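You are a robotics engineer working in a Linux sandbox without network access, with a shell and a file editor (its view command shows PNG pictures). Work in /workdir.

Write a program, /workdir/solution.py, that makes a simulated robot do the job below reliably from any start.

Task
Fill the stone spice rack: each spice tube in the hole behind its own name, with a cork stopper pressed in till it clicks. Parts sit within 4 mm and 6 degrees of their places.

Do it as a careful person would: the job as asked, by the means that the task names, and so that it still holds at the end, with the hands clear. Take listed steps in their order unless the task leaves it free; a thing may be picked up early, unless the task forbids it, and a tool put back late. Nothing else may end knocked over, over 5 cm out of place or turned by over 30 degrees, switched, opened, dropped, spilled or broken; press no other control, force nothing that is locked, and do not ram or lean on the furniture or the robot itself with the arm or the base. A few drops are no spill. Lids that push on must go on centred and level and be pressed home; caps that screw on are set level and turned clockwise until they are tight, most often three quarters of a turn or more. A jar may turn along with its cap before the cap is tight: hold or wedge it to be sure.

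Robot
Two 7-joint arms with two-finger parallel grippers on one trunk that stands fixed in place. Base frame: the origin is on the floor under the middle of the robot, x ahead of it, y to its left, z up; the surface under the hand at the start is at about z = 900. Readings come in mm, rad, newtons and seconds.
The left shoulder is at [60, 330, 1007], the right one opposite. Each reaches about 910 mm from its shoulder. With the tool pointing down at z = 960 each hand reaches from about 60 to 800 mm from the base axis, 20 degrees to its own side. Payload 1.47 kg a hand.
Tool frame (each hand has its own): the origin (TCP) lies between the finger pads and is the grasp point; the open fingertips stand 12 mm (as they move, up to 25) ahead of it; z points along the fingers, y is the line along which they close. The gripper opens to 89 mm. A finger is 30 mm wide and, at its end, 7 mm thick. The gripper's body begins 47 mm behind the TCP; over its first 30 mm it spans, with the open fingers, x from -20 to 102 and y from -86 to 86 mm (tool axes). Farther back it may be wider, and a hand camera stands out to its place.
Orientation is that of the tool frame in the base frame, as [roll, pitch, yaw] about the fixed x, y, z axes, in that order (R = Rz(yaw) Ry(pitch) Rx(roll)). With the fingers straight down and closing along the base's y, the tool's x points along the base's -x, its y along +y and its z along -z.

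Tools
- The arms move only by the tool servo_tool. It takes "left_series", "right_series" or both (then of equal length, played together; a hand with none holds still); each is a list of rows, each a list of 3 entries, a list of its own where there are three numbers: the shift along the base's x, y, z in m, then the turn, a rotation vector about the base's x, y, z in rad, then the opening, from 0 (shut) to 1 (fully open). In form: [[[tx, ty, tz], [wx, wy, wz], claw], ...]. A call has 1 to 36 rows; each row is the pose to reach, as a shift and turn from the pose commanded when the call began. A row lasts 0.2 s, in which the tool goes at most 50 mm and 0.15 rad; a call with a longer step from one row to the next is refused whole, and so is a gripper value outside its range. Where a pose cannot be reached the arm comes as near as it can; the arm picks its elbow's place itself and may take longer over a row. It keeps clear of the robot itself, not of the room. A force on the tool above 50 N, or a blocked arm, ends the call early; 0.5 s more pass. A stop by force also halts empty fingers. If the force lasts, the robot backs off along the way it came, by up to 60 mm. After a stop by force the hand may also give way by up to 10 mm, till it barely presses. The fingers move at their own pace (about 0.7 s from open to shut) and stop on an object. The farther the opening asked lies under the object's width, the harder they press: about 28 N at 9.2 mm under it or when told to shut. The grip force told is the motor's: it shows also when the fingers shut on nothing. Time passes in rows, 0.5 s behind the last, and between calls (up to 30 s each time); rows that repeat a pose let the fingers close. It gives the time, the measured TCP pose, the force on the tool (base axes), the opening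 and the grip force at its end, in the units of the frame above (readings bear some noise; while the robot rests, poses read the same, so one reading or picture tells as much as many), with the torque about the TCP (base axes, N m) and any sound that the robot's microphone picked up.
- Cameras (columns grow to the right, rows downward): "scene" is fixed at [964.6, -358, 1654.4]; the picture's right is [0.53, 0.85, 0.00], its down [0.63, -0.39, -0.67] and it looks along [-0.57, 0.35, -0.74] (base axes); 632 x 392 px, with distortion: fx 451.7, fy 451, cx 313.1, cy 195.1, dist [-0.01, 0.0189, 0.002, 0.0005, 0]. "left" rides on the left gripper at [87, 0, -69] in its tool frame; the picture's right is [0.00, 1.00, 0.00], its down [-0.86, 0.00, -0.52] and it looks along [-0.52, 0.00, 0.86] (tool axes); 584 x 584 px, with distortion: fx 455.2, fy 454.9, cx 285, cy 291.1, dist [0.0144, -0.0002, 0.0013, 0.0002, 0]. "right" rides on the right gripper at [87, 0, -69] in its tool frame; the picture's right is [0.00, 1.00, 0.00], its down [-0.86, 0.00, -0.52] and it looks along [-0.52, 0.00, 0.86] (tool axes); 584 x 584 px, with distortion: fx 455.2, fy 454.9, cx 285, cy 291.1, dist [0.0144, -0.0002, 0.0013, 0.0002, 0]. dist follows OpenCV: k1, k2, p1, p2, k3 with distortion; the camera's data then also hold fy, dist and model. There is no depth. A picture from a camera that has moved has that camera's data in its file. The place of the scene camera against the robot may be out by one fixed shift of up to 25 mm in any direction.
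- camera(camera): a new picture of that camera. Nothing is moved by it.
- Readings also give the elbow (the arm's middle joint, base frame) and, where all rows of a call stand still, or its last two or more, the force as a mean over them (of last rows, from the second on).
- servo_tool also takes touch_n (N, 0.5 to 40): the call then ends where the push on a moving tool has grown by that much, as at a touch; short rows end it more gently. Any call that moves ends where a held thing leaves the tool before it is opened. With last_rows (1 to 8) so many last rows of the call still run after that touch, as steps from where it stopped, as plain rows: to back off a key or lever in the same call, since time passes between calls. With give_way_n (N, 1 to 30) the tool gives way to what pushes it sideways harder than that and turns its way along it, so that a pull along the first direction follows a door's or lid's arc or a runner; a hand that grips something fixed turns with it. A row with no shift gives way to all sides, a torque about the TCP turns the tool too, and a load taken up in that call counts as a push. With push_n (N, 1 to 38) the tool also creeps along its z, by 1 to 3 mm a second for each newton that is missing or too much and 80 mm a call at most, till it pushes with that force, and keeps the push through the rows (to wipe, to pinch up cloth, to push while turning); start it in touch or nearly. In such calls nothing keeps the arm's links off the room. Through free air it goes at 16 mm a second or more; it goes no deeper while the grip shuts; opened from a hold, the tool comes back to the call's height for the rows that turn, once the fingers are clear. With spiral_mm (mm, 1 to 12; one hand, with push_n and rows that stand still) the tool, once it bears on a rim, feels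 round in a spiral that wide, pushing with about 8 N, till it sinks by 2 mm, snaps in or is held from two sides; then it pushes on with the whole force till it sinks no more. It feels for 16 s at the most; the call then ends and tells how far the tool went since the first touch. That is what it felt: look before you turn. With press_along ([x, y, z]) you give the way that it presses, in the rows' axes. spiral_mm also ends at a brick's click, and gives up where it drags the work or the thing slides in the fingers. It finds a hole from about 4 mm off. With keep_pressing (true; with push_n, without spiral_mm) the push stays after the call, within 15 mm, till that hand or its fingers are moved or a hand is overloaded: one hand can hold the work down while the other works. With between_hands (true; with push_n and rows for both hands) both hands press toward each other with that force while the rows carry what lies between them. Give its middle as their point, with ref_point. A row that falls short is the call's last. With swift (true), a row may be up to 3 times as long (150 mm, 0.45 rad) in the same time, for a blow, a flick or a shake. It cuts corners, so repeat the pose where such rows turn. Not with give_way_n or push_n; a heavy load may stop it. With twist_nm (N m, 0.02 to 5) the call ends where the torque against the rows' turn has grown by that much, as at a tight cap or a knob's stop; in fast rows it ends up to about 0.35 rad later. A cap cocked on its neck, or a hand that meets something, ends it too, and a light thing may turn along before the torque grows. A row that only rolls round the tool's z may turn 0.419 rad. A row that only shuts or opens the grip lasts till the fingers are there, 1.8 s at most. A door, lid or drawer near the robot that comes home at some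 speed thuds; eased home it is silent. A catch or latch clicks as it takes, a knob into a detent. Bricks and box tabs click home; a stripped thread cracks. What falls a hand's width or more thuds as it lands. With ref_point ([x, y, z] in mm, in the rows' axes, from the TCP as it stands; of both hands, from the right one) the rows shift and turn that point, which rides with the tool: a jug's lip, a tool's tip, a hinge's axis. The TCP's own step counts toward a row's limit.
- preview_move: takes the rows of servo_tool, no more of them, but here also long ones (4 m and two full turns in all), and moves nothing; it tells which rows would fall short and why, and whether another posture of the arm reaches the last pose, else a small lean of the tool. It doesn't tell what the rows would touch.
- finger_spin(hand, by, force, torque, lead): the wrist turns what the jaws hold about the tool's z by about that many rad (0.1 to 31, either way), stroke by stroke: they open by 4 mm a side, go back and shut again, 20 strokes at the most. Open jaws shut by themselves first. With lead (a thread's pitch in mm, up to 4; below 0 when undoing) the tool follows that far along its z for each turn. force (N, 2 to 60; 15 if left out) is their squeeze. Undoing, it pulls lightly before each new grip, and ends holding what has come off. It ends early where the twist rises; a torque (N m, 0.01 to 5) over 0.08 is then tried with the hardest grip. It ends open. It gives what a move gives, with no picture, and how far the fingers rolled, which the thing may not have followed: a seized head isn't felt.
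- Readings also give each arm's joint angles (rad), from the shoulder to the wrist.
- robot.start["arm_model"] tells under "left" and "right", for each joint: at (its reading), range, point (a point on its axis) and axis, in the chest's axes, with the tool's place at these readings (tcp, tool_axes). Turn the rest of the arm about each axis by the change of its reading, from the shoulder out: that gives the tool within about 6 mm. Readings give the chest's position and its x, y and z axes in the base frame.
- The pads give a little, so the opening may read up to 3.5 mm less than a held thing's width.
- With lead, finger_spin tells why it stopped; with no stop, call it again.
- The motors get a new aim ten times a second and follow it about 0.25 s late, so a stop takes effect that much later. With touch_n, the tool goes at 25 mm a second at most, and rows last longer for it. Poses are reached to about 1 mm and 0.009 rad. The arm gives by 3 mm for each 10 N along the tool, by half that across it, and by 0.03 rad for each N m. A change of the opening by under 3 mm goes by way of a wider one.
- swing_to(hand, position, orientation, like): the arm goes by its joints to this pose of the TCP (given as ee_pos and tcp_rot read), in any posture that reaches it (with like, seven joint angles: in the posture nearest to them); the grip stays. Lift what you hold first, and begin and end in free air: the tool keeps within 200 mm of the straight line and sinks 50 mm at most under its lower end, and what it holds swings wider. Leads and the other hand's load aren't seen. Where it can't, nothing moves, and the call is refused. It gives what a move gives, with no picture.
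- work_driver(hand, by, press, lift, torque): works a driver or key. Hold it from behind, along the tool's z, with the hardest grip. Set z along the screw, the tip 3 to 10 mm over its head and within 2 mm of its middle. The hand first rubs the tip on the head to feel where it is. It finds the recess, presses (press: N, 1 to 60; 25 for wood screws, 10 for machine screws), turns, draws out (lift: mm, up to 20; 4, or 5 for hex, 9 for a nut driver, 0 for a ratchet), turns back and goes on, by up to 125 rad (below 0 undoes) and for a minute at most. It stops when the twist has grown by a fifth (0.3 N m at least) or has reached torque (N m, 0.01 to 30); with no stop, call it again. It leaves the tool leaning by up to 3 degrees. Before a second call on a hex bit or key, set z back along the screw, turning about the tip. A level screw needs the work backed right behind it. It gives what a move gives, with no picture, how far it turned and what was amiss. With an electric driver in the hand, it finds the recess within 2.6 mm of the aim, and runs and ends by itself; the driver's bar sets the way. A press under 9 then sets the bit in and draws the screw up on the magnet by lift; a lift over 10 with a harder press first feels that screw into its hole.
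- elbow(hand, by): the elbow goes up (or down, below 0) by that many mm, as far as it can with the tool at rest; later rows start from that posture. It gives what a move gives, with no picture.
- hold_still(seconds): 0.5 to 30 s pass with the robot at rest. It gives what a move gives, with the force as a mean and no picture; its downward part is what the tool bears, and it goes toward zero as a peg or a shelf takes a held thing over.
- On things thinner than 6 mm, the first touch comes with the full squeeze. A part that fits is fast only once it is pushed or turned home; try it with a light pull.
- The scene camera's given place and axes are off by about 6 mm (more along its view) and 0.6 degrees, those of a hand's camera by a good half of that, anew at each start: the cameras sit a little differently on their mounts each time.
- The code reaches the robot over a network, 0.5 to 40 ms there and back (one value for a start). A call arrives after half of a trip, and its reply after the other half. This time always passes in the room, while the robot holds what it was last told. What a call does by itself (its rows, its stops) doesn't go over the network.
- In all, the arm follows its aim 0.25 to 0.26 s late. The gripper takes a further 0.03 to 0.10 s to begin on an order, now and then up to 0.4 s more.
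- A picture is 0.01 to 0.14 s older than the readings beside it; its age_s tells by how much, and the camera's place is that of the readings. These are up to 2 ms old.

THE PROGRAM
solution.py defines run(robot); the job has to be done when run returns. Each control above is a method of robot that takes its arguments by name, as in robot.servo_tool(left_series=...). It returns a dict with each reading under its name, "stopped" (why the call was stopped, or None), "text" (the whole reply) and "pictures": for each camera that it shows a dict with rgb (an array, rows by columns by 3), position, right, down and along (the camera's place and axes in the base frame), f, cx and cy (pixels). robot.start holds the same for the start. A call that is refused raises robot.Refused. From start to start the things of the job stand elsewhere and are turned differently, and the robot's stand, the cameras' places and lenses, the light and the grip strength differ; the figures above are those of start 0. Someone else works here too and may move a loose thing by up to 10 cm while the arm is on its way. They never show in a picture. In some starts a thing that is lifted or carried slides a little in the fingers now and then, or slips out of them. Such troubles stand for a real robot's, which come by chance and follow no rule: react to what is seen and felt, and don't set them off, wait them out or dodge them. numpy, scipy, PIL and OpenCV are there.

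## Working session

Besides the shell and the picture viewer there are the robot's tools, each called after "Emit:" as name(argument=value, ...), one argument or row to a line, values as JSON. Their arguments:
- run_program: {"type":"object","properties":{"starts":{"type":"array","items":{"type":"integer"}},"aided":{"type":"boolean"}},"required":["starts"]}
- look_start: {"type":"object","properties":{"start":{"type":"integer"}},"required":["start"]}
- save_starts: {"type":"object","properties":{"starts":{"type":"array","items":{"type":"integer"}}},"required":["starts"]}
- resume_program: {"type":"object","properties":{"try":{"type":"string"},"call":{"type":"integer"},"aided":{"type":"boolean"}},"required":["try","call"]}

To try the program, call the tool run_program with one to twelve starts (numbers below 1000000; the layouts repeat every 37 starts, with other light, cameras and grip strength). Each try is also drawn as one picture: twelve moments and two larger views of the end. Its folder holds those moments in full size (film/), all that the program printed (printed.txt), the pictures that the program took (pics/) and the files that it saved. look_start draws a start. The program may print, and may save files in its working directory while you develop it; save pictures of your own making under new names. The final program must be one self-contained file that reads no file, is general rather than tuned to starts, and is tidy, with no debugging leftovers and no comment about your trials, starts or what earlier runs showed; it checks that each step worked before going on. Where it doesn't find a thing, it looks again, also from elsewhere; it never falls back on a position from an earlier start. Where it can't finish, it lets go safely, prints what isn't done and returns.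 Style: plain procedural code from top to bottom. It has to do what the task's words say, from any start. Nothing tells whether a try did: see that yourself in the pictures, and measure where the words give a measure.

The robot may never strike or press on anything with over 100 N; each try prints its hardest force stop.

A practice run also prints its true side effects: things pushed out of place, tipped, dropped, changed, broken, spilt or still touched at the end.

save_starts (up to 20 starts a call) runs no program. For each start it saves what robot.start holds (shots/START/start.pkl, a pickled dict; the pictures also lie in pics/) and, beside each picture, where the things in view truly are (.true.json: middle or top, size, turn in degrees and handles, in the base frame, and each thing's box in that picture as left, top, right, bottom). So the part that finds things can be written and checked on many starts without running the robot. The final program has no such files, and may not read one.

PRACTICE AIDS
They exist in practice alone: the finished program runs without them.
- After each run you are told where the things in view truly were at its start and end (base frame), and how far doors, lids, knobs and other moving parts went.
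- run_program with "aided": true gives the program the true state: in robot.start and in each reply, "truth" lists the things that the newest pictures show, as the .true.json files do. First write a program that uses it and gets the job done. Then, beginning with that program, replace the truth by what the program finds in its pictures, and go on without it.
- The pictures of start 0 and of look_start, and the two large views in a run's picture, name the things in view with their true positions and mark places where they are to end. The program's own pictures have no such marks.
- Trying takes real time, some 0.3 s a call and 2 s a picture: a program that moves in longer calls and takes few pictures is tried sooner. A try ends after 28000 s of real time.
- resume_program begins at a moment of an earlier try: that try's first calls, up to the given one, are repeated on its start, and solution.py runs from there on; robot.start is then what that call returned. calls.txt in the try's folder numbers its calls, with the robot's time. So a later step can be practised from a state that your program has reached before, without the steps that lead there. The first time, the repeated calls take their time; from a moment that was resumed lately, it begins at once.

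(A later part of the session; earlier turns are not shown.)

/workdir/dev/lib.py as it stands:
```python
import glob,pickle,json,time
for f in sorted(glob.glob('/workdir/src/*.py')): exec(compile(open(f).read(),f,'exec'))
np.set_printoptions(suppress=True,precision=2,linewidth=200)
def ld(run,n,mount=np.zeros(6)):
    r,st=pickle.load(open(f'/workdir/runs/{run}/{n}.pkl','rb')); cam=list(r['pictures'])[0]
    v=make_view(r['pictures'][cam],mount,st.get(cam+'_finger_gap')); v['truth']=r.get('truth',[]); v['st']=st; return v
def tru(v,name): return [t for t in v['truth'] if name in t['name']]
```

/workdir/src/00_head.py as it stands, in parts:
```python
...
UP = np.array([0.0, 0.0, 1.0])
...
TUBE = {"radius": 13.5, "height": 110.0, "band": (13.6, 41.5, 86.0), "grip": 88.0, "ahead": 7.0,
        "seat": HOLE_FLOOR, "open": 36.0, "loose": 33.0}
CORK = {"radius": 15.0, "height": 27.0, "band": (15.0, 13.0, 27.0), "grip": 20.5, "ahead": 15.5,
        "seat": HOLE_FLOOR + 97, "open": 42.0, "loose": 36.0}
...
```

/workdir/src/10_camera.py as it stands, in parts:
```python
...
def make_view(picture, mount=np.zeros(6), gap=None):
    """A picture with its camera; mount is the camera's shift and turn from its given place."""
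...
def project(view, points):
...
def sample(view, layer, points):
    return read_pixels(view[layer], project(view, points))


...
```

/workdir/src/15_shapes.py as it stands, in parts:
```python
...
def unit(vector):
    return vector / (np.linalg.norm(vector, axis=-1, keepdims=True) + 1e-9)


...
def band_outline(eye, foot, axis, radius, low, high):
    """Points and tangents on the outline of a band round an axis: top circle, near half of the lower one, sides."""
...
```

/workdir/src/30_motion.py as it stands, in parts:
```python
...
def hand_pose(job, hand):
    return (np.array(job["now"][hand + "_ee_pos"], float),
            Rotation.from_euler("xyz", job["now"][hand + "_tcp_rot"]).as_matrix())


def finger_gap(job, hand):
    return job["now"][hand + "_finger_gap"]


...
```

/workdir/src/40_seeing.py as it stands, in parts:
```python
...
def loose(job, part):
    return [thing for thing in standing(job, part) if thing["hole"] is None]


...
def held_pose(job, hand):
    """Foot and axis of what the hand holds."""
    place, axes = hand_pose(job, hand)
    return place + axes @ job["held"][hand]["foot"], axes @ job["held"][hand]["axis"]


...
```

Emit:
run_program(
  starts=[0],
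  aided=true,
)

```text
start 0: the program ran to its end; ended at 907 s after 575 calls; force stops 0; side effects: sr tube6 on the floor; sr stopper4 is still touched; picture: runs/010_start0/film.png
truly, at the start (base frame, mm): stone spice rack middle [518.0, 7.0, 919.0], turned -162.0 degrees; cinnamon tube middle [491.0, 252.0, 963.0], turned -114.0 degrees; cloves tube middle [547.0, 229.0, 963.0], turned -89.0 degrees; star anise tube middle [490.0, 300.0, 963.0], turned -64.0 degrees; cardamom tube middle [546.0, 325.0, 963.0], turned -114.0 degrees; orange peel tube middle [491.0, 204.0, 963.0], turned -89.0 degrees; allspice tube middle [546.0, 277.0, 963.0], turned -64.0 degrees; ginger tube middle [548.0, 181.0, 963.0], turned -114.0 degrees; cork stopper middle [391.0, -132.0, 913.0], turned -53.0 degrees; cork stopper middle [377.0, -273.0, 913.0], turned -99.0 degrees; cork stopper middle [483.0, -411.0, 913.0], turned -56.0 degrees; cork stopper middle [487.0, -254.0, 913.0], turned -78.0 degrees; cork stopper middle [374.0, -327.0, 913.0], turned -109.0 degrees; cork stopper middle [572.0, -199.0, 913.0], turned -69.0 degrees; cork stopper middle [615.0, -276.0, 913.0], turned -114.0 degrees; tube carrier middle [519.0, 253.0, 915.0], turned -89.0 degrees
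truly, at the end (base frame, mm): stone spice rack middle [518.0, 7.0, 919.0], turned -162.0 degrees; cinnamon tube middle [645.0, 34.0, 963.0], turned -82.0 degrees; cloves tube middle [604.0, 21.0, 963.0], turned 4.0 degrees; star anise tube middle [564.0, 7.0, 963.0], turned -63.0 degrees; cardamom tube middle [522.0, -5.0, 963.0], turned -56.0 degrees; orange peel tube middle [480.0, -20.0, 963.0], turned -98.0 degrees; allspice tube middle [439.0, -34.0, 963.0], turned -40.0 degrees; cork stopper middle [522.0, -5.0, 1019.0], turned -151.0 degrees; cork stopper middle [439.0, -34.0, 1019.0], turned 34.0 degrees; cork stopper middle [480.0, -20.0, 1019.0], turned -45.0 degrees; cork stopper middle [564.0, 7.0, 1019.0], turned -27.0 degrees; cork stopper middle [447.0, -314.0, 1199.0], turned -110.0 degrees; cork stopper middle [645.0, 34.0, 1019.0], turned -51.0 degrees; cork stopper middle [604.0, 21.0, 1019.0], turned -68.0 degrees; tube carrier middle [519.0, 253.0, 915.0], turned -89.0 degrees; steel stock pot middle [670.0, -503.0, 976.0], turned 0.0 degrees
Setback: a part is no longer where it was
Setback: a part would not go in
Setback: there is no place to put the part down
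Setback: there is no place to put the part down
Setback: the fingers did not close on the part
Setback: a part would not go in
Not done: the ginger tube is not corked
```

```bash
cd /workdir; grep -n -v '^  #\|^find_rack\|^spot_\|^  PIC' runs/010_start0/log.txt | cut -c1-130 | sed -n '12,215p'
```

```text
52:check_rack [ 0.27 -1.1  -0.  ] 0.97 398
56:check_rack [-3.87 -1.54  0.  ] 1.0 226
61:check_rack [-1.49  0.37 -0.  ] 1.0 385
65:check_rack [ 2.47 -0.34 -0.  ] 1.0 410
66:mount left [-3.32  2.34  3.34] [-0.21  0.32  0.03] 0.17
67:TRUTH rack [-0.57  0.09] 0.2
83:TRUTH cinnamon tube [490.42 252.54 908.  ] [-0.58  0.54] [82.15 47.72 27.44]
84:TRUTH star anise tube [489.76 300.52 908.  ] [-0.24  0.52] [76.62 34.25 75.7 ]
85:TRUTH cardamom tube [545.48 325.35 908.  ] [-0.52  0.35] [51.55 81.86 43.47]
86:TRUTH allspice tube [546.21 277.34 908.  ] [0.21 0.34] [ 33.38  61.84 107.33]
87:TRUTH cloves tube [546.88 229.28 908.  ] [-0.12  0.28] [135.33  42.77  31.04]
88:TRUTH ginger tube [547.54 181.22 908.  ] [-0.46  0.22] [121.23  80.07  15.92]
89:TRUTH orange peel tube [490.73 203.29 908.  ] [-0.27 -0.71] [120.79  54.72  15.8 ]
111:pot [ 670.  -502.5  900. ]
112:pot [ 912.5 -175.   900. ]
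113:pot [ 215.  -297.5  900. ]
114:TRUTH cork [ 613.67 -276.75  900.  ] [-1.33 -0.75] 
115:TRUTH cork [ 571.53 -199.5   900.  ] [-0.47 -0.5 ] 
116:TRUTH cork [ 487.26 -254.62  900.  ] [ 0.26 -0.62] 
117:TRUTH cork [ 482.53 -412.63  900.  ] [-0.47 -1.63] 
118:TRUTH cork [ 372.99 -327.83  900.  ] [-1.01 -0.83] 
119:TRUTH cork [ 376.83 -272.94  900.  ] [-0.17  0.06] 
120:TRUTH cork [ 390.98 -133.27  900.  ] [-0.02 -1.27] 
121:next_hole [(2.0766747866057016, 0), (3.7424997761858347, 6)]
122:plan 0 cinnamon left 2.7 [ 16. -58.] None
127:refit cinnamon [0.21 0.08 0.  ] 0.89
128:is_that_tube [79.52 40.82 16.79] [82.15 47.72 27.44] [0.03 0.63 0.45 1.54 0.11 0.16 0.08] 0.02775058462181817
129:TRUTH cinnamon [490.62 252.62 908.  ] [-0.38  0.62] 
133:putting 0.0 [ 15.93 -26.  ]
137:see_held [ 0.04 -0.03  0.56] -0.1 0.96
138:check_rack [-0.28 -0.13  0.  ] 1.0 241
142:see_held [ 0.49  0.04 -0.25] -0.1 0.98
143:check_rack [ 0.01  0.01 -0.  ] 0.95 18
144:TRUTH rack [-0.83 -0.03] 0.2
147:lower 908.5
151:refit cinnamon [0.01 1.54 0.16] 0.84
152:next_hole [(2.0563708056372483, 1), (3.1661355914594247, 6)]
153:plan 1 cloves left 1.1 [ 24. -86.] None
157:refit cloves [ 0.26  0.26 -0.  ] 0.85
158:is_that_tube [160.77  65.58  50.26] [135.33  42.77  31.04] [0.48 0.64 1.55 0.04 0.31 0.18] 0.04388764672303232
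159:TRUTH cloves [547.14 229.54 908.  ] [0.14 0.54] 
163:putting 0.2 [23.72  6.  ]
167:see_held [ 0.94 -0.28  0.49] 0.1 0.96
168:check_rack [ 0.51 -0.01 -0.  ] 1.0 157
172:see_held [ 0.01 -0.22 -0.22] 0.1 0.98
173:check_rack [-0.44  0.06  0.  ] 1.0 71
174:TRUTH rack [-0.76  0.03] 0.1
177:lower 908.3
181:refit cloves [-0.69  0.75 -0.44] 0.83
182:next_hole [(1.8341494415431918, 2), (2.61714169715938, 6)]
183:plan 2 star anise left 0.3 [24. -2.] None
187:refit star anise [ 0.05 -0.03  0.  ] 0.93
188:is_that_tube [58.16 24.51 59.08] [76.62 34.25 75.7 ] [0.02 0.58 0.52 1.3  1.04] 0.017730560887208785
189:TRUTH star anise [489.8  300.49 908.  ] [-0.2   0.49] 
193:putting 0.2 [24.18  2.  ]
197:see_held [ 0.42 -0.39  0.14] 0.0 0.96
198:check_rack [ 0.29 -0.08 -0.  ] 1.0 178
202:see_held [ 0.02 -0.02  0.11] 0.1 1.0
203:check_rack [-0.21  0.1   0.  ] 1.0 100
204:TRUTH rack [-0.69  0.04] 0.1
207:lower 908.4
211:refit star anise [ 0.59  1.05 -1.31] 0.81
212:next_hole [(1.5744659121682143, 3), (2.034278618764098, 6)]
213:plan 3 cardamom left 0.9 [ 16. -58.] None
217:refit cardamom [ 0.22 -0.03  0.  ] 0.9
218:is_that_tube [57.49 72.96 20.22] [51.55 81.86 43.47] [0.13 1.18 0.26 0.36] 0.13460492845727137
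219:TRUTH cardamom [545.7  325.32 908.  ] [-0.3   0.32] 
223:putting 0.2 [15.93  2.  ]
227:see_held [-0.41  0.32 -0.32] -0.5 0.86
228:check_rack [ 0.12 -0.22 -0.  ] 1.0 162
232:see_held [ 0.59 -0.69  0.74] 0.3 0.94
233:check_rack [-0.28  0.34  0.  ] 0.99 91
234:TRUTH rack [-0.85  0.16] 0.2
237:lower 908.4
241:refit cardamom [0.7  0.81 0.25] 0.85
242:next_hole [(1.2704100352547345, 4), (1.4121952542030898, 6)]
243:plan 4 orange peel right 0.1 [24. 38.] None
248:refit orange peel [ 0.32  0.92 -0.  ] 0.94
249:TRUTH orange peel [491.05 204.21 908.  ] [0.05 0.21] 
253:putting 0.0 [23.89 30.  ]
257:see_held [0.22 0.29 0.22] 0.3 0.98
258:check_rack [ 0.1  -0.73 -0.  ] 1.0 201
262:see_held [ 0.56 -0.11 -0.06] -0.0 0.9
263:check_rack [ 0.24  0.2  -0.  ] 1.0 117
264:TRUTH rack [-0.5  -0.36] 0.0
267:lower 908.5
271:refit orange peel [ 0.31 -0.73 -1.75] 0.81
272:next_hole [(0.9122890452989632, 5), (0.7441203667331242, 6)]
273:plan 6 ginger right 0.0 [24. 46.] None
277:refit ginger [ 0.21 -0.19 -0.  ] 0.88
278:TRUTH ginger [547.76 181.03 908.  ] [-0.24  0.03] 
282:putting 0.0 [24.01 38.  ]
286:see_held [ 0.1   0.52 -0.4 ] 0.5 0.94
287:check_rack [ 0.04 -0.36  0.  ] 1.0 222
291:see_held [ 0.03 -0.39  0.69] 0.1 0.9
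292:check_rack [-0.03  0.25 -0.  ] 1.0 161
293:TRUTH rack [-0.5  -0.47] 0.0
296:lower 938.0
298:spiral 908.1
302:refit ginger [ 1.25  0.27 -0.45] 0.85
303:next_hole [(0.7210059499580506, 5), (0.7210059499580506, 5)]
304:plan 5 allspice left 0.7 [16. -6.] None
309:refit allspice [ 0.31  0.01 -0.  ] 0.84
310:is_that_tube [34.85 45.91 74.73] [ 33.38  61.84 107.33] [0.06] 0.06272024365979971
311:TRUTH allspice [546.52 277.34 908.  ] [0.52 0.34] 
316:putting 0.4 [15.81 18.  ]
320:see_held [-0.74  0.08 -1.44] -0.5 0.82
321:check_rack [0.06 0.41 0.  ] 1.0 151
325:see_held [ 0.79 -0.37  1.93] 0.4 0.9
326:check_rack [-0.05  0.43  0.  ] 1.0 97
327:TRUTH rack [-0.49  0.36] 0.2
330:lower 909.3
334:refit allspice [ 0.33 -0.54 -0.36] 0.83
335:next_hole [(0.16925435043464665, 0), (0.2982982322078875, 6)]
336:plan 0 None right 0.0 [24. 14.] None
344:refit None [ 0.03  0.   -0.  ] 0.79
345:TRUTH cork [ 572.56 -199.01  900.  ] [ 0.56 -0.01] 
348:refit None [-0.19  0.2  -0.  ] 0.79
349:TRUTH cork [ 572.38 -198.81  900.  ] [0.38 0.19] 
353:putting 0.0 [24.29 30.  ]
357:see_held [-1.38  0.33 -3.22] 1.3 0.98
358:check_rack [-0.2  -0.73 -0.  ] 1.0 97
362:see_held [-0.23 -0.08  0.04] 0.8 0.91
363:check_rack [0.01 0.06 0.  ] 1.0 29
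364:TRUTH rack [-0.68 -0.3 ] 0.1
367:lower 1014.7
369:spiral 1001.8
371:lower 1001.7
375:refit None [ 0.37  0.35 -1.83] 0.73
376:next_hole [(0.14606960818328596, 1), (0.2708535810264445, 6)]
377:plan 1 None right 0.1 [ 24. -10.] None
384:refit None [ 0. -0. -0.] 0.79
385:TRUTH cork [ 614.88 -276.75  900.  ] [-0.12 -0.75] 
388:refit None [-0.17 -0.07 -0.  ] 0.79
389:TRUTH cork [ 614.71 -276.82  900.  ] [-0.29 -0.82] 
393:putting 0.0 [23.89 34.  ]
397:see_held [-1.32  0.22 -3.47] 2.1 0.95
398:check_rack [-0.13 -0.24  0.  ] 1.0 123
403:see_held [-0.11 -0.36 -0.29] -0.1 0.91
404:check_rack [0.03 0.06 0.  ] 1.0 67
405:TRUTH rack [-0.78 -0.48] 0.1
408:lower 1013.4
410:spiral 1001.3
412:lower 1001.0
416:refit None [-0.3   1.04 -4.04] 0.86
417:next_hole [(0.12325684784572322, 2), (0.2273483981498299, 6)]
418:plan 2 None left 0.2 [ 24. -54.] None
428:refit None [ 0.01 -0.01 -0.  ] 0.78
429:TRUTH cork [ 487.73 -254.33  900.  ] [ 0.73 -0.33] 
432:refit None [-0.28 -0.44 -0.  ] 0.91
433:TRUTH cork [ 487.45 -254.78  900.  ] [ 0.45 -0.78] 
437:putting 0.2 [23.89 -2.  ]
441:see_held [ 0.04 -0.34  0.63] 15.4 1.0
442:check_rack [0.21 0.31 0.  ] 1.0 162
443:putting 0.4 [39.3  2. ]
447:see_held [0.44 0.05 0.15] -0.1 0.93
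448:check_rack [ 0.27  0.02 -0.  ] 1.0 155
452:see_held [-0.37 -0.32 -0.06] 0.1 0.96
453:check_rack [-0.26 -0.01 -0.  ] 0.94 59
454:TRUTH rack [-0.56 -0.16] 0.1
457:lower 1016.5
459:spiral 1004.9
461:lower 1004.9
465:refit None [ 1.22  0.64 -1.81] 0.85
466:next_hole [(0.10074549413642855, 3), (0.17903518109516853, 6)]
467:plan 3 None right 1.7 [ 16. 130.] None
474:refit None [ 0.    0.05 -0.  ] 0.84
475:TRUTH cork [ 390.39 -132.71  900.  ] [-0.61 -0.71] 
478:refit None [-0.23  0.22 -0.  ] 0.67
479:TRUTH cork [ 390.16 -132.5   900.  ] [-0.84 -0.5 ] 
483:putting 0.0 [16.39 34.  ]
487:see_held [-2.65  0.27 -4.39] 3.1 0.91
488:check_rack [-0.   -0.47 -0.  ] 1.0 144
492:see_held [-0.37  0.08 -0.33] -0.2 0.95
493:check_rack [ 0.03  0.1  -0.  ] 1.0 145
494:TRUTH rack [-0.53 -0.52] 0.1
497:lower 1010.7
499:lower 999.8
503:refit None [-1.09  0.77 -5.02] 0.74
513:TRUTH rack [-0.51 -0.49] 0.0
517:refit None [ 0.2   1.47 -1.45] 0.94
518:next_hole [(0.07801210824917117, 4), (0.13725714042720738, 6)]
519:plan 4 None left 0.3 [ 24. -58.] None
524:refit None [-3.12 -2.08 -0.  ] 0.46
525:TRUTH cork [267.5  -62.95 900.  ] [-109.5   210.05] 
528:refit None [-12.     3.22  -0.  ] 0.41
529:SETBACK a part is no longer where it was
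540:TRUTH rack [-0.39 -0.34] 0.1
541:next_hole [(0.0780192941575035, 4), (0.13655182124766438, 6)]
542:plan 4 None right 2.7 [37. 18.] None
549:refit None [-0.  0. -0.] 0.9
550:TRUTH cork [ 482.76 -411.64  900.  ] [-0.24 -0.64] 
553:refit None [ 0.29 -0.23 -0.  ] 0.96
554:TRUTH cork [ 483.05 -411.87  900.  ] [ 0.05 -0.87] 
558:putting 0.0 [36.9 30. ]
562:see_held [-0.3   0.77 -1.83] 0.1 0.87
563:check_rack [-0.12 -0.27  0.  ] 1.0 153
567:see_held [-0.04 -0.5  -0.42] 0.8 0.89
568:check_rack [-0.04  0.21 -0.  ] 0.99 134
569:TRUTH rack [-0.55 -0.4 ] 0.1
572:lower 1002.8
574:lower 1002.8
578:refit None [-0.86  0.48 -1.49] 0.7
579:next_hole [(0.05455268917513934, 5), (0.08308198635650013, 6)]
```

```bash
cd /workdir; awk 'NR>=579' runs/010_start0/log.txt | grep -v '^find_rack\|^spot_' | sed 's/ el \[.*\] q \[[^]]*\]//' | cut -c1-190 | sed -n '1,125p'; grep -c . runs/010_start0/log.txt; grep PIC runs/010_start0/log.txt | tail -1
```

```text
next_hole [(0.05455268917513934, 5), (0.08308198635650013, 6)]
plan 5 None left 9.6 [  37. -130.] None
  #313 t474.5 servo r  [ 437.4 -313.9 1216.4] [-0.1 31.2] F [0.1, 0.0, 0.2] g 36.6 
  #314 t479.0 servo l  [ 391.1 -269.  1089.4] [-130.2   37. ] F [0.6, 0.5, 0.3] g 42.1 
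  #315 t480.0 servo l {'touch_n': 4} [ 393.5 -271.5 1084.4] [-129.6   37. ] F [1.0, -0.6, 0.8] g 42.1 
  PIC 77 left cpu 37
refit None [ 0.  0. -0.] 0.84
TRUTH cork [ 376.9  -272.37  900.  ] [-0.1   0.63] 
  #317 t485.0 servo l {'touch_n': 4} [ 382.2 -263.6  988. ] [-130.2   37. ] F [-0.2, -0.2, 0.0] g 42.1 
  PIC 78 left cpu 37
refit None [ 0.08 -0.19 -0.  ] 0.96
TRUTH cork [ 376.98 -272.56  900.  ] [-0.02  0.44] 
  #319 t488.2 servo l {'touch_n': 4} [ 383.7 -266.8  932.4] [-130.2   37. ] F [-0.2, -0.1, 0.4] g 42.1 
  #320 t489.2 servo l  [ 383.7 -266.8  932.2] [-130.2   37. ] F [-0.5, -0.8, -0.6] g 29.3 
  #321 t491.1 servo l  [ 381.9 -265.9 1089.8] [-130.1   37. ] F [-0.9, -0.6, -1.1] g 29.3 
putting 0.6 [37.01  2.  ]
  #322 t495.6 servo l  [ 380.8  -10.8 1090.4] [ 2.2 37. ] F [0.0, 0.1, 0.1] g 29.3 
  #323 t496.3 servo l  [ 380.8  -10.7 1090.3] [ 2.2 37. ] F [0.3, 0.3, -0.2] g 29.3 
  PIC 79 left cpu 38
see_held [ 0.14 -0.18 -1.43] -0.1 1.0
check_rack [0.17 0.5  0.  ] 1.0 171
  #325 t497.6 servo l  [ 431.4  -34.  1090.1] [ 1.8 37.1] F [-0.1, -0.6, 0.0] g 29.3 
  #326 t499.2 servo l {'touch_n': 4} [ 432.1  -32.8 1069.3] [ 1.8 37.1] F [-0.7, 1.0, -1.1] g 29.3 
  PIC 80 left cpu 38
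see_held [0.2  0.01 0.08] 0.0 1.0
check_rack [ 0.23  0.02 -0.  ] 0.97 117
TRUTH rack [-0.15  0.11] 0.1
  #328 t500.7 servo l {'touch_n': 4} [ 430.3  -34.2 1057.7] [ 2.3 36.4] F [-0.1, 0.0, 0.5] g 29.3 
  #329 t503.4 servo l {'touch_n': 3} [ 430.8  -33.3 1037.1] [ 2.4 36.6] F [1.1, -0.5, -0.1] g 29.3 ['heard: snap', "stopped in row 11 (left hand): the force on the tool changed by as much as
lower 1003.5
  #330 t504.8 servo l {'touch_n': 8} [ 430.8  -34.3 1037.2] [ 2.3 36.5] F [-0.1, 0.3, 0.4] g 29.3 ["stopped in row 4 (left hand): the force on the tool changed by as much as was asked; the c
lower 1003.6
  #331 t505.7 servo l  [ 430.8  -34.3 1037. ] [ 2.3 36.5] F [0.5, 0.5, 0.2] g 36.0 
  #332 t506.9 servo l  [ 430.1  -36.4 1089.9] [ 2.3 36.5] F [0.1, -0.4, -0.1] g 36.0 
  PIC 81 left cpu 38
refit None [-1.31 -0.23 -2.86] 0.77
next_hole [(0.029173105649919134, 6), (0.029173105649919134, 6)]
plan 6 None right 16.5 [0. 2.] None
  #334 t510.1 servo l  [ 439.5  316.  1216.8] [ 0.  31.2] F [-0.3, -0.1, 0.5] g 36.0 
  #335 t511.9 servo r  [ 374.8 -327.7 1090.5] [1.8 0. ] F [-0.9, -0.6, -0.2] g 42.3 
  #336 t512.8 servo r {'touch_n': 4} [ 374.2 -327.3 1085.9] [ 2.3 -0. ] F [0.3, 0.3, 0.2] g 42.3 
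  PIC 82 right cpu 39
refit None [-0.    0.01 -0.  ] 0.48
TRUTH cork [ 373.31 -327.64  900.  ] [-0.69 -0.64] 
  #338 t517.5 servo r {'touch_n': 4} [ 372.2 -327.3  990.7] [2. 0.] F [-0.2, -0.1, -0.2] g 42.3 
  PIC 83 right cpu 39
refit None [ 1.4   0.17 -0.  ] 0.62
TRUTH cork [ 374.71 -327.47  900.  ] [ 0.71 -0.47] 
  #340 t520.8 servo r {'touch_n': 4} [ 374.9 -326.9  935.8] [2.1 0. ] F [-0.7, 1.0, 0.2] g 42.3 
  #341 t521.7 servo r  [ 375.6 -327.2  935.5] [2.1 0. ] F [-0.4, -0.3, -0.5] g 30.1 
  #342 t523.6 servo r  [ 376.3 -327.8 1091.3] [2. 0.] F [0.8, 0.0, -1.5] g 30.1 
putting 0.0 [ 0. 34.]
  #343 t526.1 servo r  [ 446.6   -3.6 1089.3] [34.  0.] F [-0.3, 0.6, -0.5] g 30.1 
  #344 t526.8 servo r  [ 446.5   -4.  1089.1] [33.9  0. ] F [-0.3, -0.8, 0.1] g 30.1 
  PIC 84 right cpu 39
see_held [-8.    0.24 -6.39] 4.0 0.8
check_rack [-0.66 -0.63 -0.  ] 1.0 131
putting 0.0 [ 4.04 22.  ]
  #346 t528.1 servo r  [ 439.6  -13.5 1089.9] [22.1  4.1] F [0.7, 0.1, 0.4] g 30.1 
  #347 t528.8 servo r  [ 439.4  -13.3 1089.9] [22.2  4.1] F [0.3, 0.3, -0.2] g 30.1 
  PIC 85 right cpu 40
see_held [0.45 0.14 0.12] 0.4 0.87
check_rack [ 0.25 -0.27  0.  ] 1.0 143
  #349 t530.2 servo r  [ 405.1  -43.1 1089. ] [21.8  4.4] F [-0.5, 0.9, -0.1] g 30.1 
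  #350 t531.3 servo r {'touch_n': 4} [ 405.9  -44.6 1079. ] [21.8  4.4] F [0.2, 0.6, 0.3] g 30.1 
  PIC 86 right cpu 40
see_held [ 0.08 -0.07  0.04] -0.1 0.87
check_rack [ 0.04  0.32 -0.  ] 0.97 99
TRUTH rack [-0.52 -0.47] 0.1
  #352 t532.9 servo r {'touch_n': 4} [ 405.   -44.5 1066.6] [22.3  4.4] F [-0.7, 0.0, -1.1] g 30.1 
  #353 t535.1 servo r {'touch_n': 3} [ 405.2  -45.1 1052.9] [22.3  4.4] F [-0.1, -0.5, 0.1] g 30.1 ["stopped in row 9 (right hand): the force on the tool changed by as much as was asked; the
lower 1010.5
  #354 t536.6 servo r {'touch_n': 8} [ 405.   -44.3 1053.1] [22.3  4.8] F [0.4, -0.8, 1.7] g 30.1 ["stopped in row 5 (right hand): the force on the tool changed by as much as was asked; the 
lower 1010.7
  #355 t538.3 servo r {'touch_n': 14} [ 405.7  -44.6 1052.9] [22.3  4.6] F [-0.5, 0.0, 1.9] g 30.1 ["stopped in row 6 (right hand): the force on the tool changed by as much as was asked; the
lower 1010.5
  #356 t541.6 servo r {'touch_n': 24} [ 405.4  -42.5 1032.9] [22.4  5. ] F [-3.8, -2.1, 18.4] g 29.7 
lower 990.5
  #357 t542.8 servo r  [ 405.4  -43.5 1077.6] [22.3  4.1] F [-0.2, -0.7, 0.6] g 29.7 
putting 0.0 [ 4.3 22. ]
  #358 t543.5 servo r  [ 404.8  -43.9 1089.5] [22.3  4.1] F [-0.5, -1.5, 0.5] g 29.7 ['heard: thud']
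  #359 t544.6 servo r  [ 438.   -14.7 1090.5] [21.9  4.5] F [0.3, -0.2, 1.3] g 29.7 ['heard: thud']
  #360 t545.3 servo r  [ 438.   -14.3 1090.2] [21.9  4.4] F [0.7, 0.1, 0.9] g 29.7 
  PIC 87 right cpu 40
see_held [0.4  0.06 2.6 ] -1.3 0.49
see_held again [ 1.2  -0.37  7.12] -12.0 0.79
check_rack [-0.17 -0.14 -0.  ] 1.0 142
putting 0.0 [-7.73 18.  ]
  #362 t553.9 servo r  [ 476.    -2.2 1089.6] [18.2 -7.7] F [0.1, 0.7, -0.1] g 29.7 
  #363 t554.6 servo r  [ 475.8   -2.3 1089.8] [18.2 -7.6] F [0.3, 0.2, -0.1] g 29.7 
  PIC 88 right cpu 48
see_held [ 0.15 -0.18 -0.09] -0.3 0.71
check_rack [-0.02 -0.01  0.  ] 0.97 146
  #365 t556.0 servo r  [ 404.8  -45.6 1087.2] [17.8 -7.8] F [0.1, 0.4, -0.8] g 29.7 
  #366 t557.5 servo r {'touch_n': 4} [ 408.5  -44.7 1069.9] [18.3 -8.1] F [0.2, 0.5, -0.5] g 29.7 
  PIC 89 right cpu 48
see_held [0.86 0.19 0.59] 0.8 0.62
see_held again [-10.24   0.48  -7.63] 13.6 0.75
check_rack [-0.18 -0.19  0.  ] 0.9 56
TRUTH rack [-0.9  -0.81] 0.0
  #368 t565.9 servo r {'touch_n': 4} [ 411.4  -42.1 1070.8] [17.9  5.6] F [-0.3, 0.2, 0.9] g 29.7 
  #369 t568.6 servo r {'touch_n': 3} [ 411.8  -42.5 1045.4] [17.8  5.6] F [0.0, 0.6, -0.2] g 29.7 
lower 1000.2
  #370 t569.7 servo r {'touch_n': 8} [ 411.8  -42.1 1038.9] [17.9  5.5] F [0.5, -0.2, 0.6] g 29.7 
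lower 993.7
  #371 t570.8 servo r {'touch_n': 14} [ 411.2  -41.6 1032.5] [17.9  5.6] F [-0.5, 0.1, 0.2] g 29.7 
lower 987.3
  #372 t572.1 servo r {'touch_n': 24} [ 411.4  -42.  1023.8] [17.9  5.5] F [-0.7, 0.7, -0.9] g 29.7 
lower 978.6
  #373 t573.2 servo r  [ 412.8  -42.9 1090.8] [17.8  5.5] F [0.0, 1.0, -0.3] g 29.7 
putting 0.3 [ 5.62 18.  ]
  #374 t574.1 servo r  [ 432.4  -14.4 1089.6] [17.9  5.5] F [-0.2, 0.1, -1.1] g 29.7 
  #375 t574.9 servo r  [ 432.3  -14.7 1089.6] [17.8  5.6] F [-0.8, 0.4, 0.4] g 29.7 
  PIC 90 right cpu 55
see_held [ 0.46 -0.05  0.59] 0.1 0.75
check_rack [0.16 0.12 0.  ] 1.0 142
  #377 t576.0 servo r  [ 411.6  -42.9 1090.5] [18.3  5.8] F [-0.9, 0.6, 0.6] g 29.7 
  #378 t577.1 servo r {'touch_n': 4} [ 410.7  -43.5 1081. ] [17.9  5.8] F [-0.1, -0.2, -0.8] g 29.7 
  PIC 91 right cpu 55
see_held [0.32 0.18 0.38] -0.6 0.75
check_rack [ 0.28  0.02 -0.  ] 0.97 94
TRUTH rack [-0.45 -0.67] 0.1
  #380 t578.7 servo r {'touch_n': 4} [ 411.3  -43.5 1067.2] [17.9  5.1] F [-0.1, 0.5, 0.8] g 29.7 
  #381 t581.2 servo r {'touch_n': 3} [ 411.5  -41.8 1042.5] [17.9  5.1] F [0.5, -0.8, 0.0] g 29.7 
lower 998.4
1048
  PIC 126 right cpu 78
```

```bash
cd /workdir; cat >> dev/lib.py <<'E'
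def log(*a): pass
def log_truth(*a): pass
def lj(run,k):
    import os
    d=glob.glob(f'/workdir/runs/{run}*')[0]
    job=pickle.load(open(f'{d}/j{k:03d}.pkl','rb'))
    for t in job['things']: t['part']=TUBE if t['part']['height']>50 else CORK
    for h in job['held'].values():
        if h: h['part']=h['thing']['part']
    fs=sorted(f for f in glob.glob(f'{d}/pics/*.png') if not os.path.basename(f).startswith('000'))
    pic={**job['pic'],'rgb':cv2.imread(fs[k-1])[:,:,::-1]}; hand=job['hand']
    return job,hand,make_view(pic,job['mount'][hand],finger_gap(job,hand))
def draw(view,pts,box=None,size=560,col=(0,255,0),gain=1.0):
    im=np.clip(255*(view['rgb'][:,:,::-1]/255)**gain,0,255).astype(np.uint8); x,y,w=box or (292,292,584)
    im=cv2.resize(cv2.getRectSubPix(np.ascontiguousarray(im),(w,w),(x,y)),(size,size),interpolation=cv2.INTER_CUBIC)
    for p in (project(view,pts) if len(pts) else []):
        q=(p-[x,y])*size/w+(size-1)/2; cv2.circle(im,tuple(np.round(q*16).astype(int)),16,col,-1,cv2.LINE_AA,4)
    return im
def show(ims,k=3):
    ims=list(ims); k=min(k,len(ims))
    while len(ims)%k: ims.append(ims[0]*0)
    cv2.imwrite('/workdir/dev/v.jpg',np.vstack([np.hstack(ims[i:i+k]) for i in range(0,len(ims),k)]),[1,92])
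E
grep -B1 see_held runs/010_start0/log.txt | grep PIC | awk '{printf "%s%s ",$2,substr($3,1,1)}'; ls runs/010_start0/pics | tail -3
cat > dev/t9.py <<'E'
exec(open('/workdir/dev/lib.py').read())
ims=[]
for k in (48,53,58,64,79,84):
    job,h,v=lj('010_start0',k); f,a=held_pose(job,h)
    p,_=band_outline(v['at'],f,a,*CORK['band']); c=project(v,f+20*a)
    ims.append(draw(v,p,(c[0],c[1],190),gain=0.55))
show(ims)
E
python dev/t9.py
```

```text
19l 20l 23l 24l 27l 28l 31l 32l 35r 36r 39r 40r 43l 44l 48r 49r 53r 54r 58l 59l 60l 64r 65r 74r 75r 79l 80l 84r 85r 86r 87r 88r 89r 90r 91r 92r 93r 95r 96r 97r 98r 99r 101r 102r 103r 104r 105r 107r 108r 109r 110r 118r 119r 120r 121r 122r 123r 124r 125r 126r 619_right.png
623_right.json
623_right.png
```

View /workdir/dev/v.jpg

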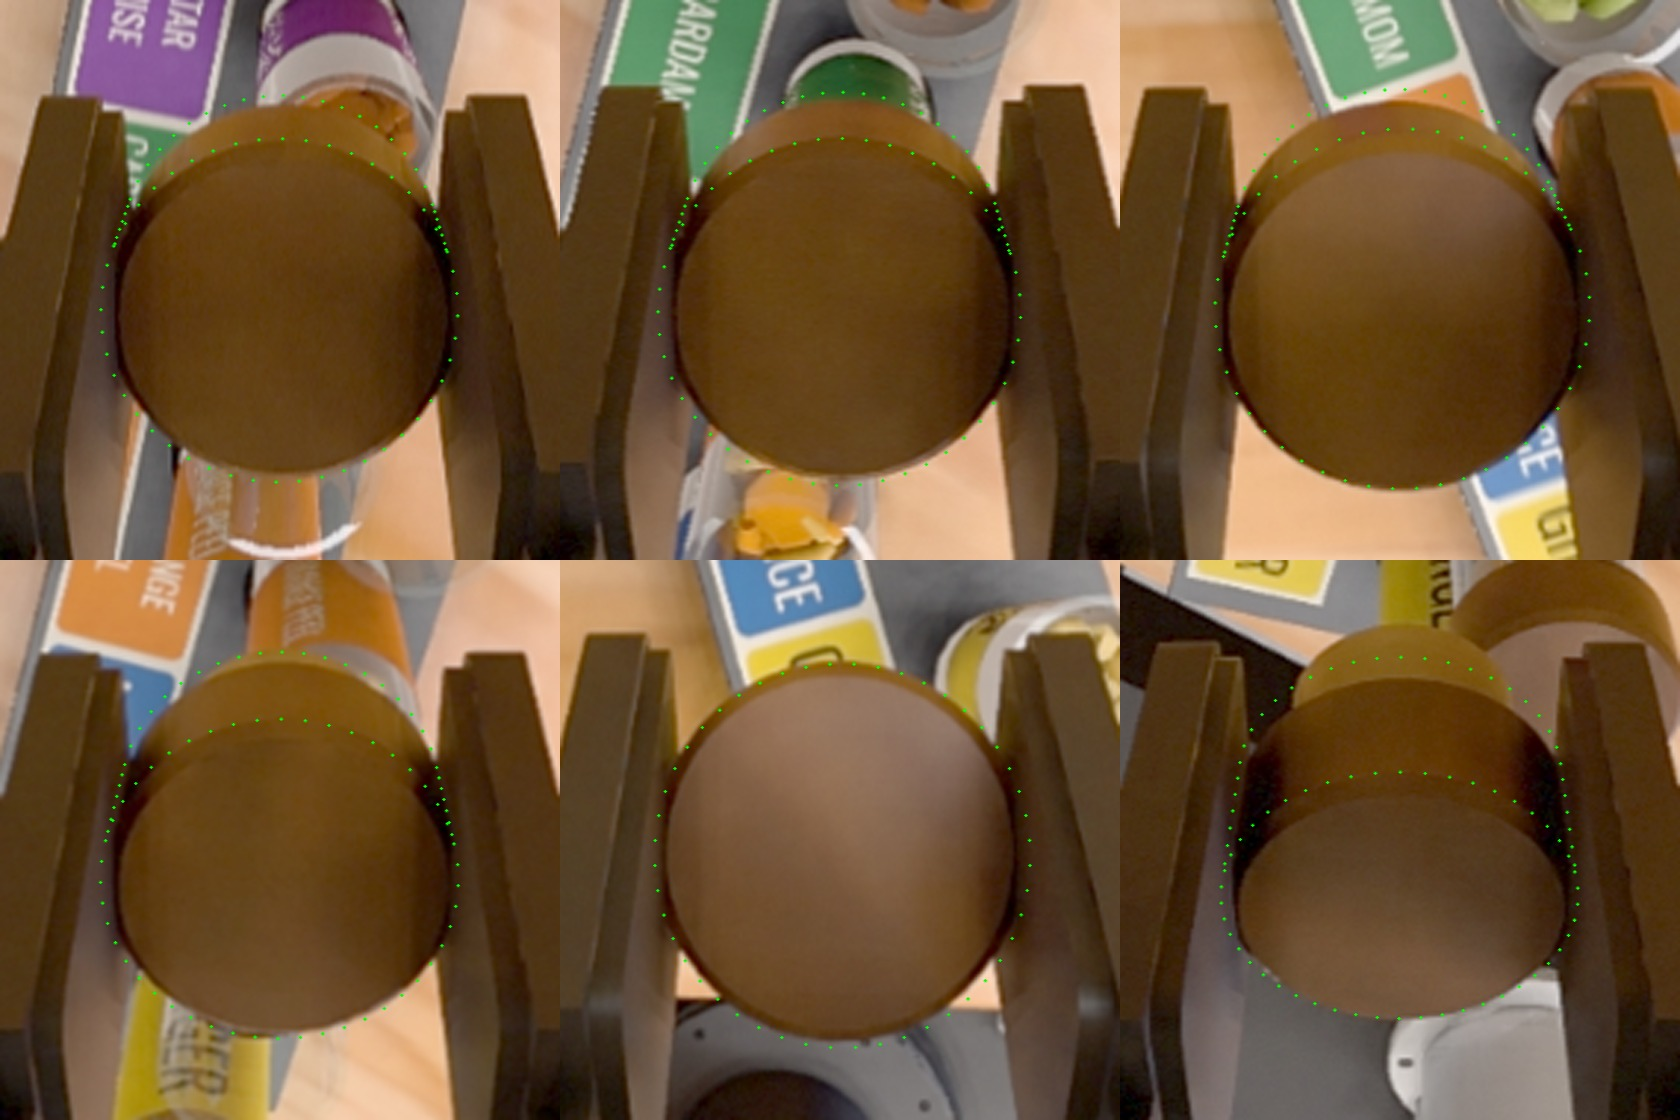

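```bash
cd /workdir; cat > dev/t9.py <<'E'
exec(open('/workdir/dev/lib.py').read())
for k in (48,49,53,54,58,59,60,64,65,74,79,84,85,86,87):
    job,h,v=lj('010_start0',k); f,a=held_pose(job,h)
    T=[t for t in job['truth'] if 'cork' in t['name']]; t=min(T,key=lambda t:np.linalg.norm(f+13.5*a-t['centre']))
    print(k,h,t['centre']-(f+13.5*a),t['tilt'],t['foot_top_z'],round(np.degrees(np.arccos(a[2])),1))
ims=[]
for k,th in ((83,None),(47,None),(63,None)):
    job,h,v=lj('010_start0',k); p,R=hand_pose(job,h)
    c=min(loose(job,CORK),key=lambda c:np.linalg.norm((c['foot']-p)[:2]))
    q=project(v,c['foot']+15*UP); ims.append(draw(v,[],(q[0],q[1],130),gain=0.6))
    c=sorted(loose(job,CORK),key=lambda c:np.linalg.norm((c['foot']-p)[:2]))[1]
    q=project(v,c['foot']+15*UP); ims.append(draw(v,[],(q[0],q[1],130),gain=0.6))
show(ims)
E
python dev/t9.py
```

```text
48 right [ 0.16 -0.31 -0.2 ] 1 [1057.0, 1084.0] 0.1
49 right [0.5  1.35 2.92] 1 [1039.0, 1067.0] 0.2
53 right [ 0.21 -0.37  0.58] 0 [1053.0, 1080.0] 0.3
54 right [1.06 1.74 3.69] 2 [1039.0, 1067.0] 0.1
58 left [-0.51  0.08  0.02] 2 [1057.0, 1086.0] 0.3
59 left [ 1.96 -0.68 -0.23] 16 [1054.0, 1091.0] 0.3
60 left [ 0.93 -0.04 -0.17] 16 [1030.0, 1067.0] 0.2
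64 right [ 0.17 -0.13  0.19] 1 [1054.0, 1082.0] 0.2
65 right [2.07 1.87 4.87] 3 [1039.0, 1068.0] 0.2
74 right [-0.17 -0.45  0.78] 0 [1056.0, 1083.0] 0.3
79 left [0.47 0.32 0.4 ] 0 [1058.0, 1085.0] 0.1
84 right [-0.8  -0.43 -0.1 ] 0 [1054.0, 1081.0] 0.2
85 right [6.35 3.13 7.08] 4 [1053.0, 1083.0] 0.3
86 right [6.23 2.54 6.9 ] 4 [1042.0, 1072.0] 0.1
87 right [ 5.07  2.12 21.65] 26 [1062.0, 1104.0] 0.1Traceback (most recent call last):
  File "/workdir/dev/t9.py", line 11, in <module>
    c=sorted(loose(job,CORK),key=lambda c:np.linalg.norm((c['foot']-p)[:2]))[1]
      ~~~~~~~~~~~~~~~~~~~~~~~~~~~~~~~~~~~~~~~~~~~~~~~~~~~~~~~~~~~~~~~~~~~~~~^^^
IndexError: list index out of range
```

View /workdir/dev/v.jpg

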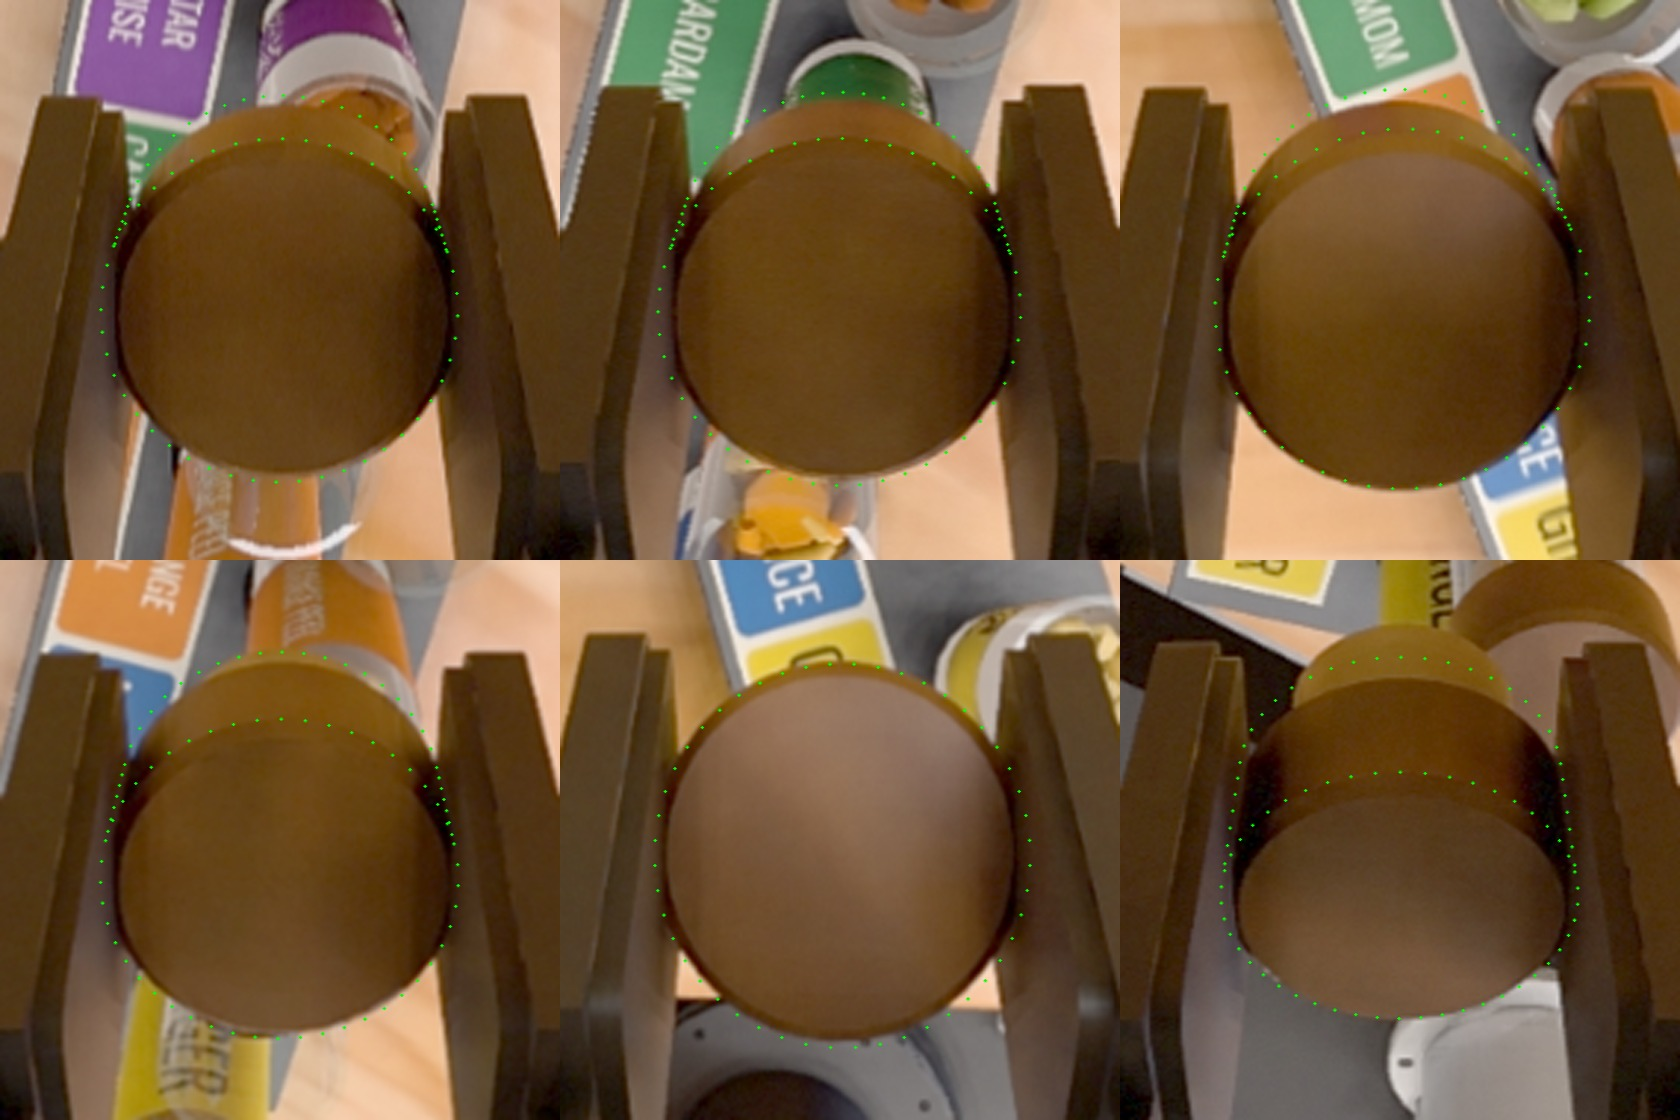

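```bash
cd /workdir; cat > dev/t9.py <<'E'
exec(open('/workdir/dev/lib.py').read())
R=np.arange(9,17,0.05); Z=np.arange(-2,30,0.1); tot=0; ims=[]
def emap(v,f,a,angles):
    e=v['at']-f; near=unit(e-a*(e@a)); side=np.cross(a,near)
    sp=np.cos(angles)[:,None]*near+np.sin(angles)[:,None]*side
    P=f+R[None,:,None,None]*sp[None,None]+Z[:,None,None,None]*a
    ac=unit(np.cross(P-v['at'],np.cross(a,sp)))
    d=np.linalg.norm(sample(v,'log',P+0.15*ac)-sample(v,'log',P-0.15*ac),axis=-1)
    return (d/(d+0.08)).mean(-1)
D=[]
for k in (48,53,58,64,74,79,84):
    job,h,v=lj('010_start0',k); f,a=held_pose(job,h); D.append((v,f,a))
for ang in (np.linspace(-.8,.8,13),np.pi+np.linspace(-.8,.8,13)):
    m=[emap(v,f,a,ang) for v,f,a in D]
    for x in (m[0],m[3],m[5],m[6],np.mean(m,0)):
        im=cv2.cvtColor(cv2.resize(np.uint8(np.clip(x[::-1]*330,0,255)),(320,640)),cv2.COLOR_GRAY2BGR)
        for r in range(10,17): cv2.line(im,(int((r-9)*40),0),(int((r-9)*40),640),(0,90,0)); cv2.putText(im,str(r),(int((r-9)*40),635),0,.4,(0,255,255))
        for z in range(0,30,2): cv2.line(im,(0,int((30-z)*20)),(320,int((30-z)*20)),(0,90,0)); cv2.putText(im,str(z),(0,int((30-z)*20)),0,.4,(0,255,255))
        ims.append(im)
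show(ims,5)
E
python dev/t9.py
```

```text
(no output)
```

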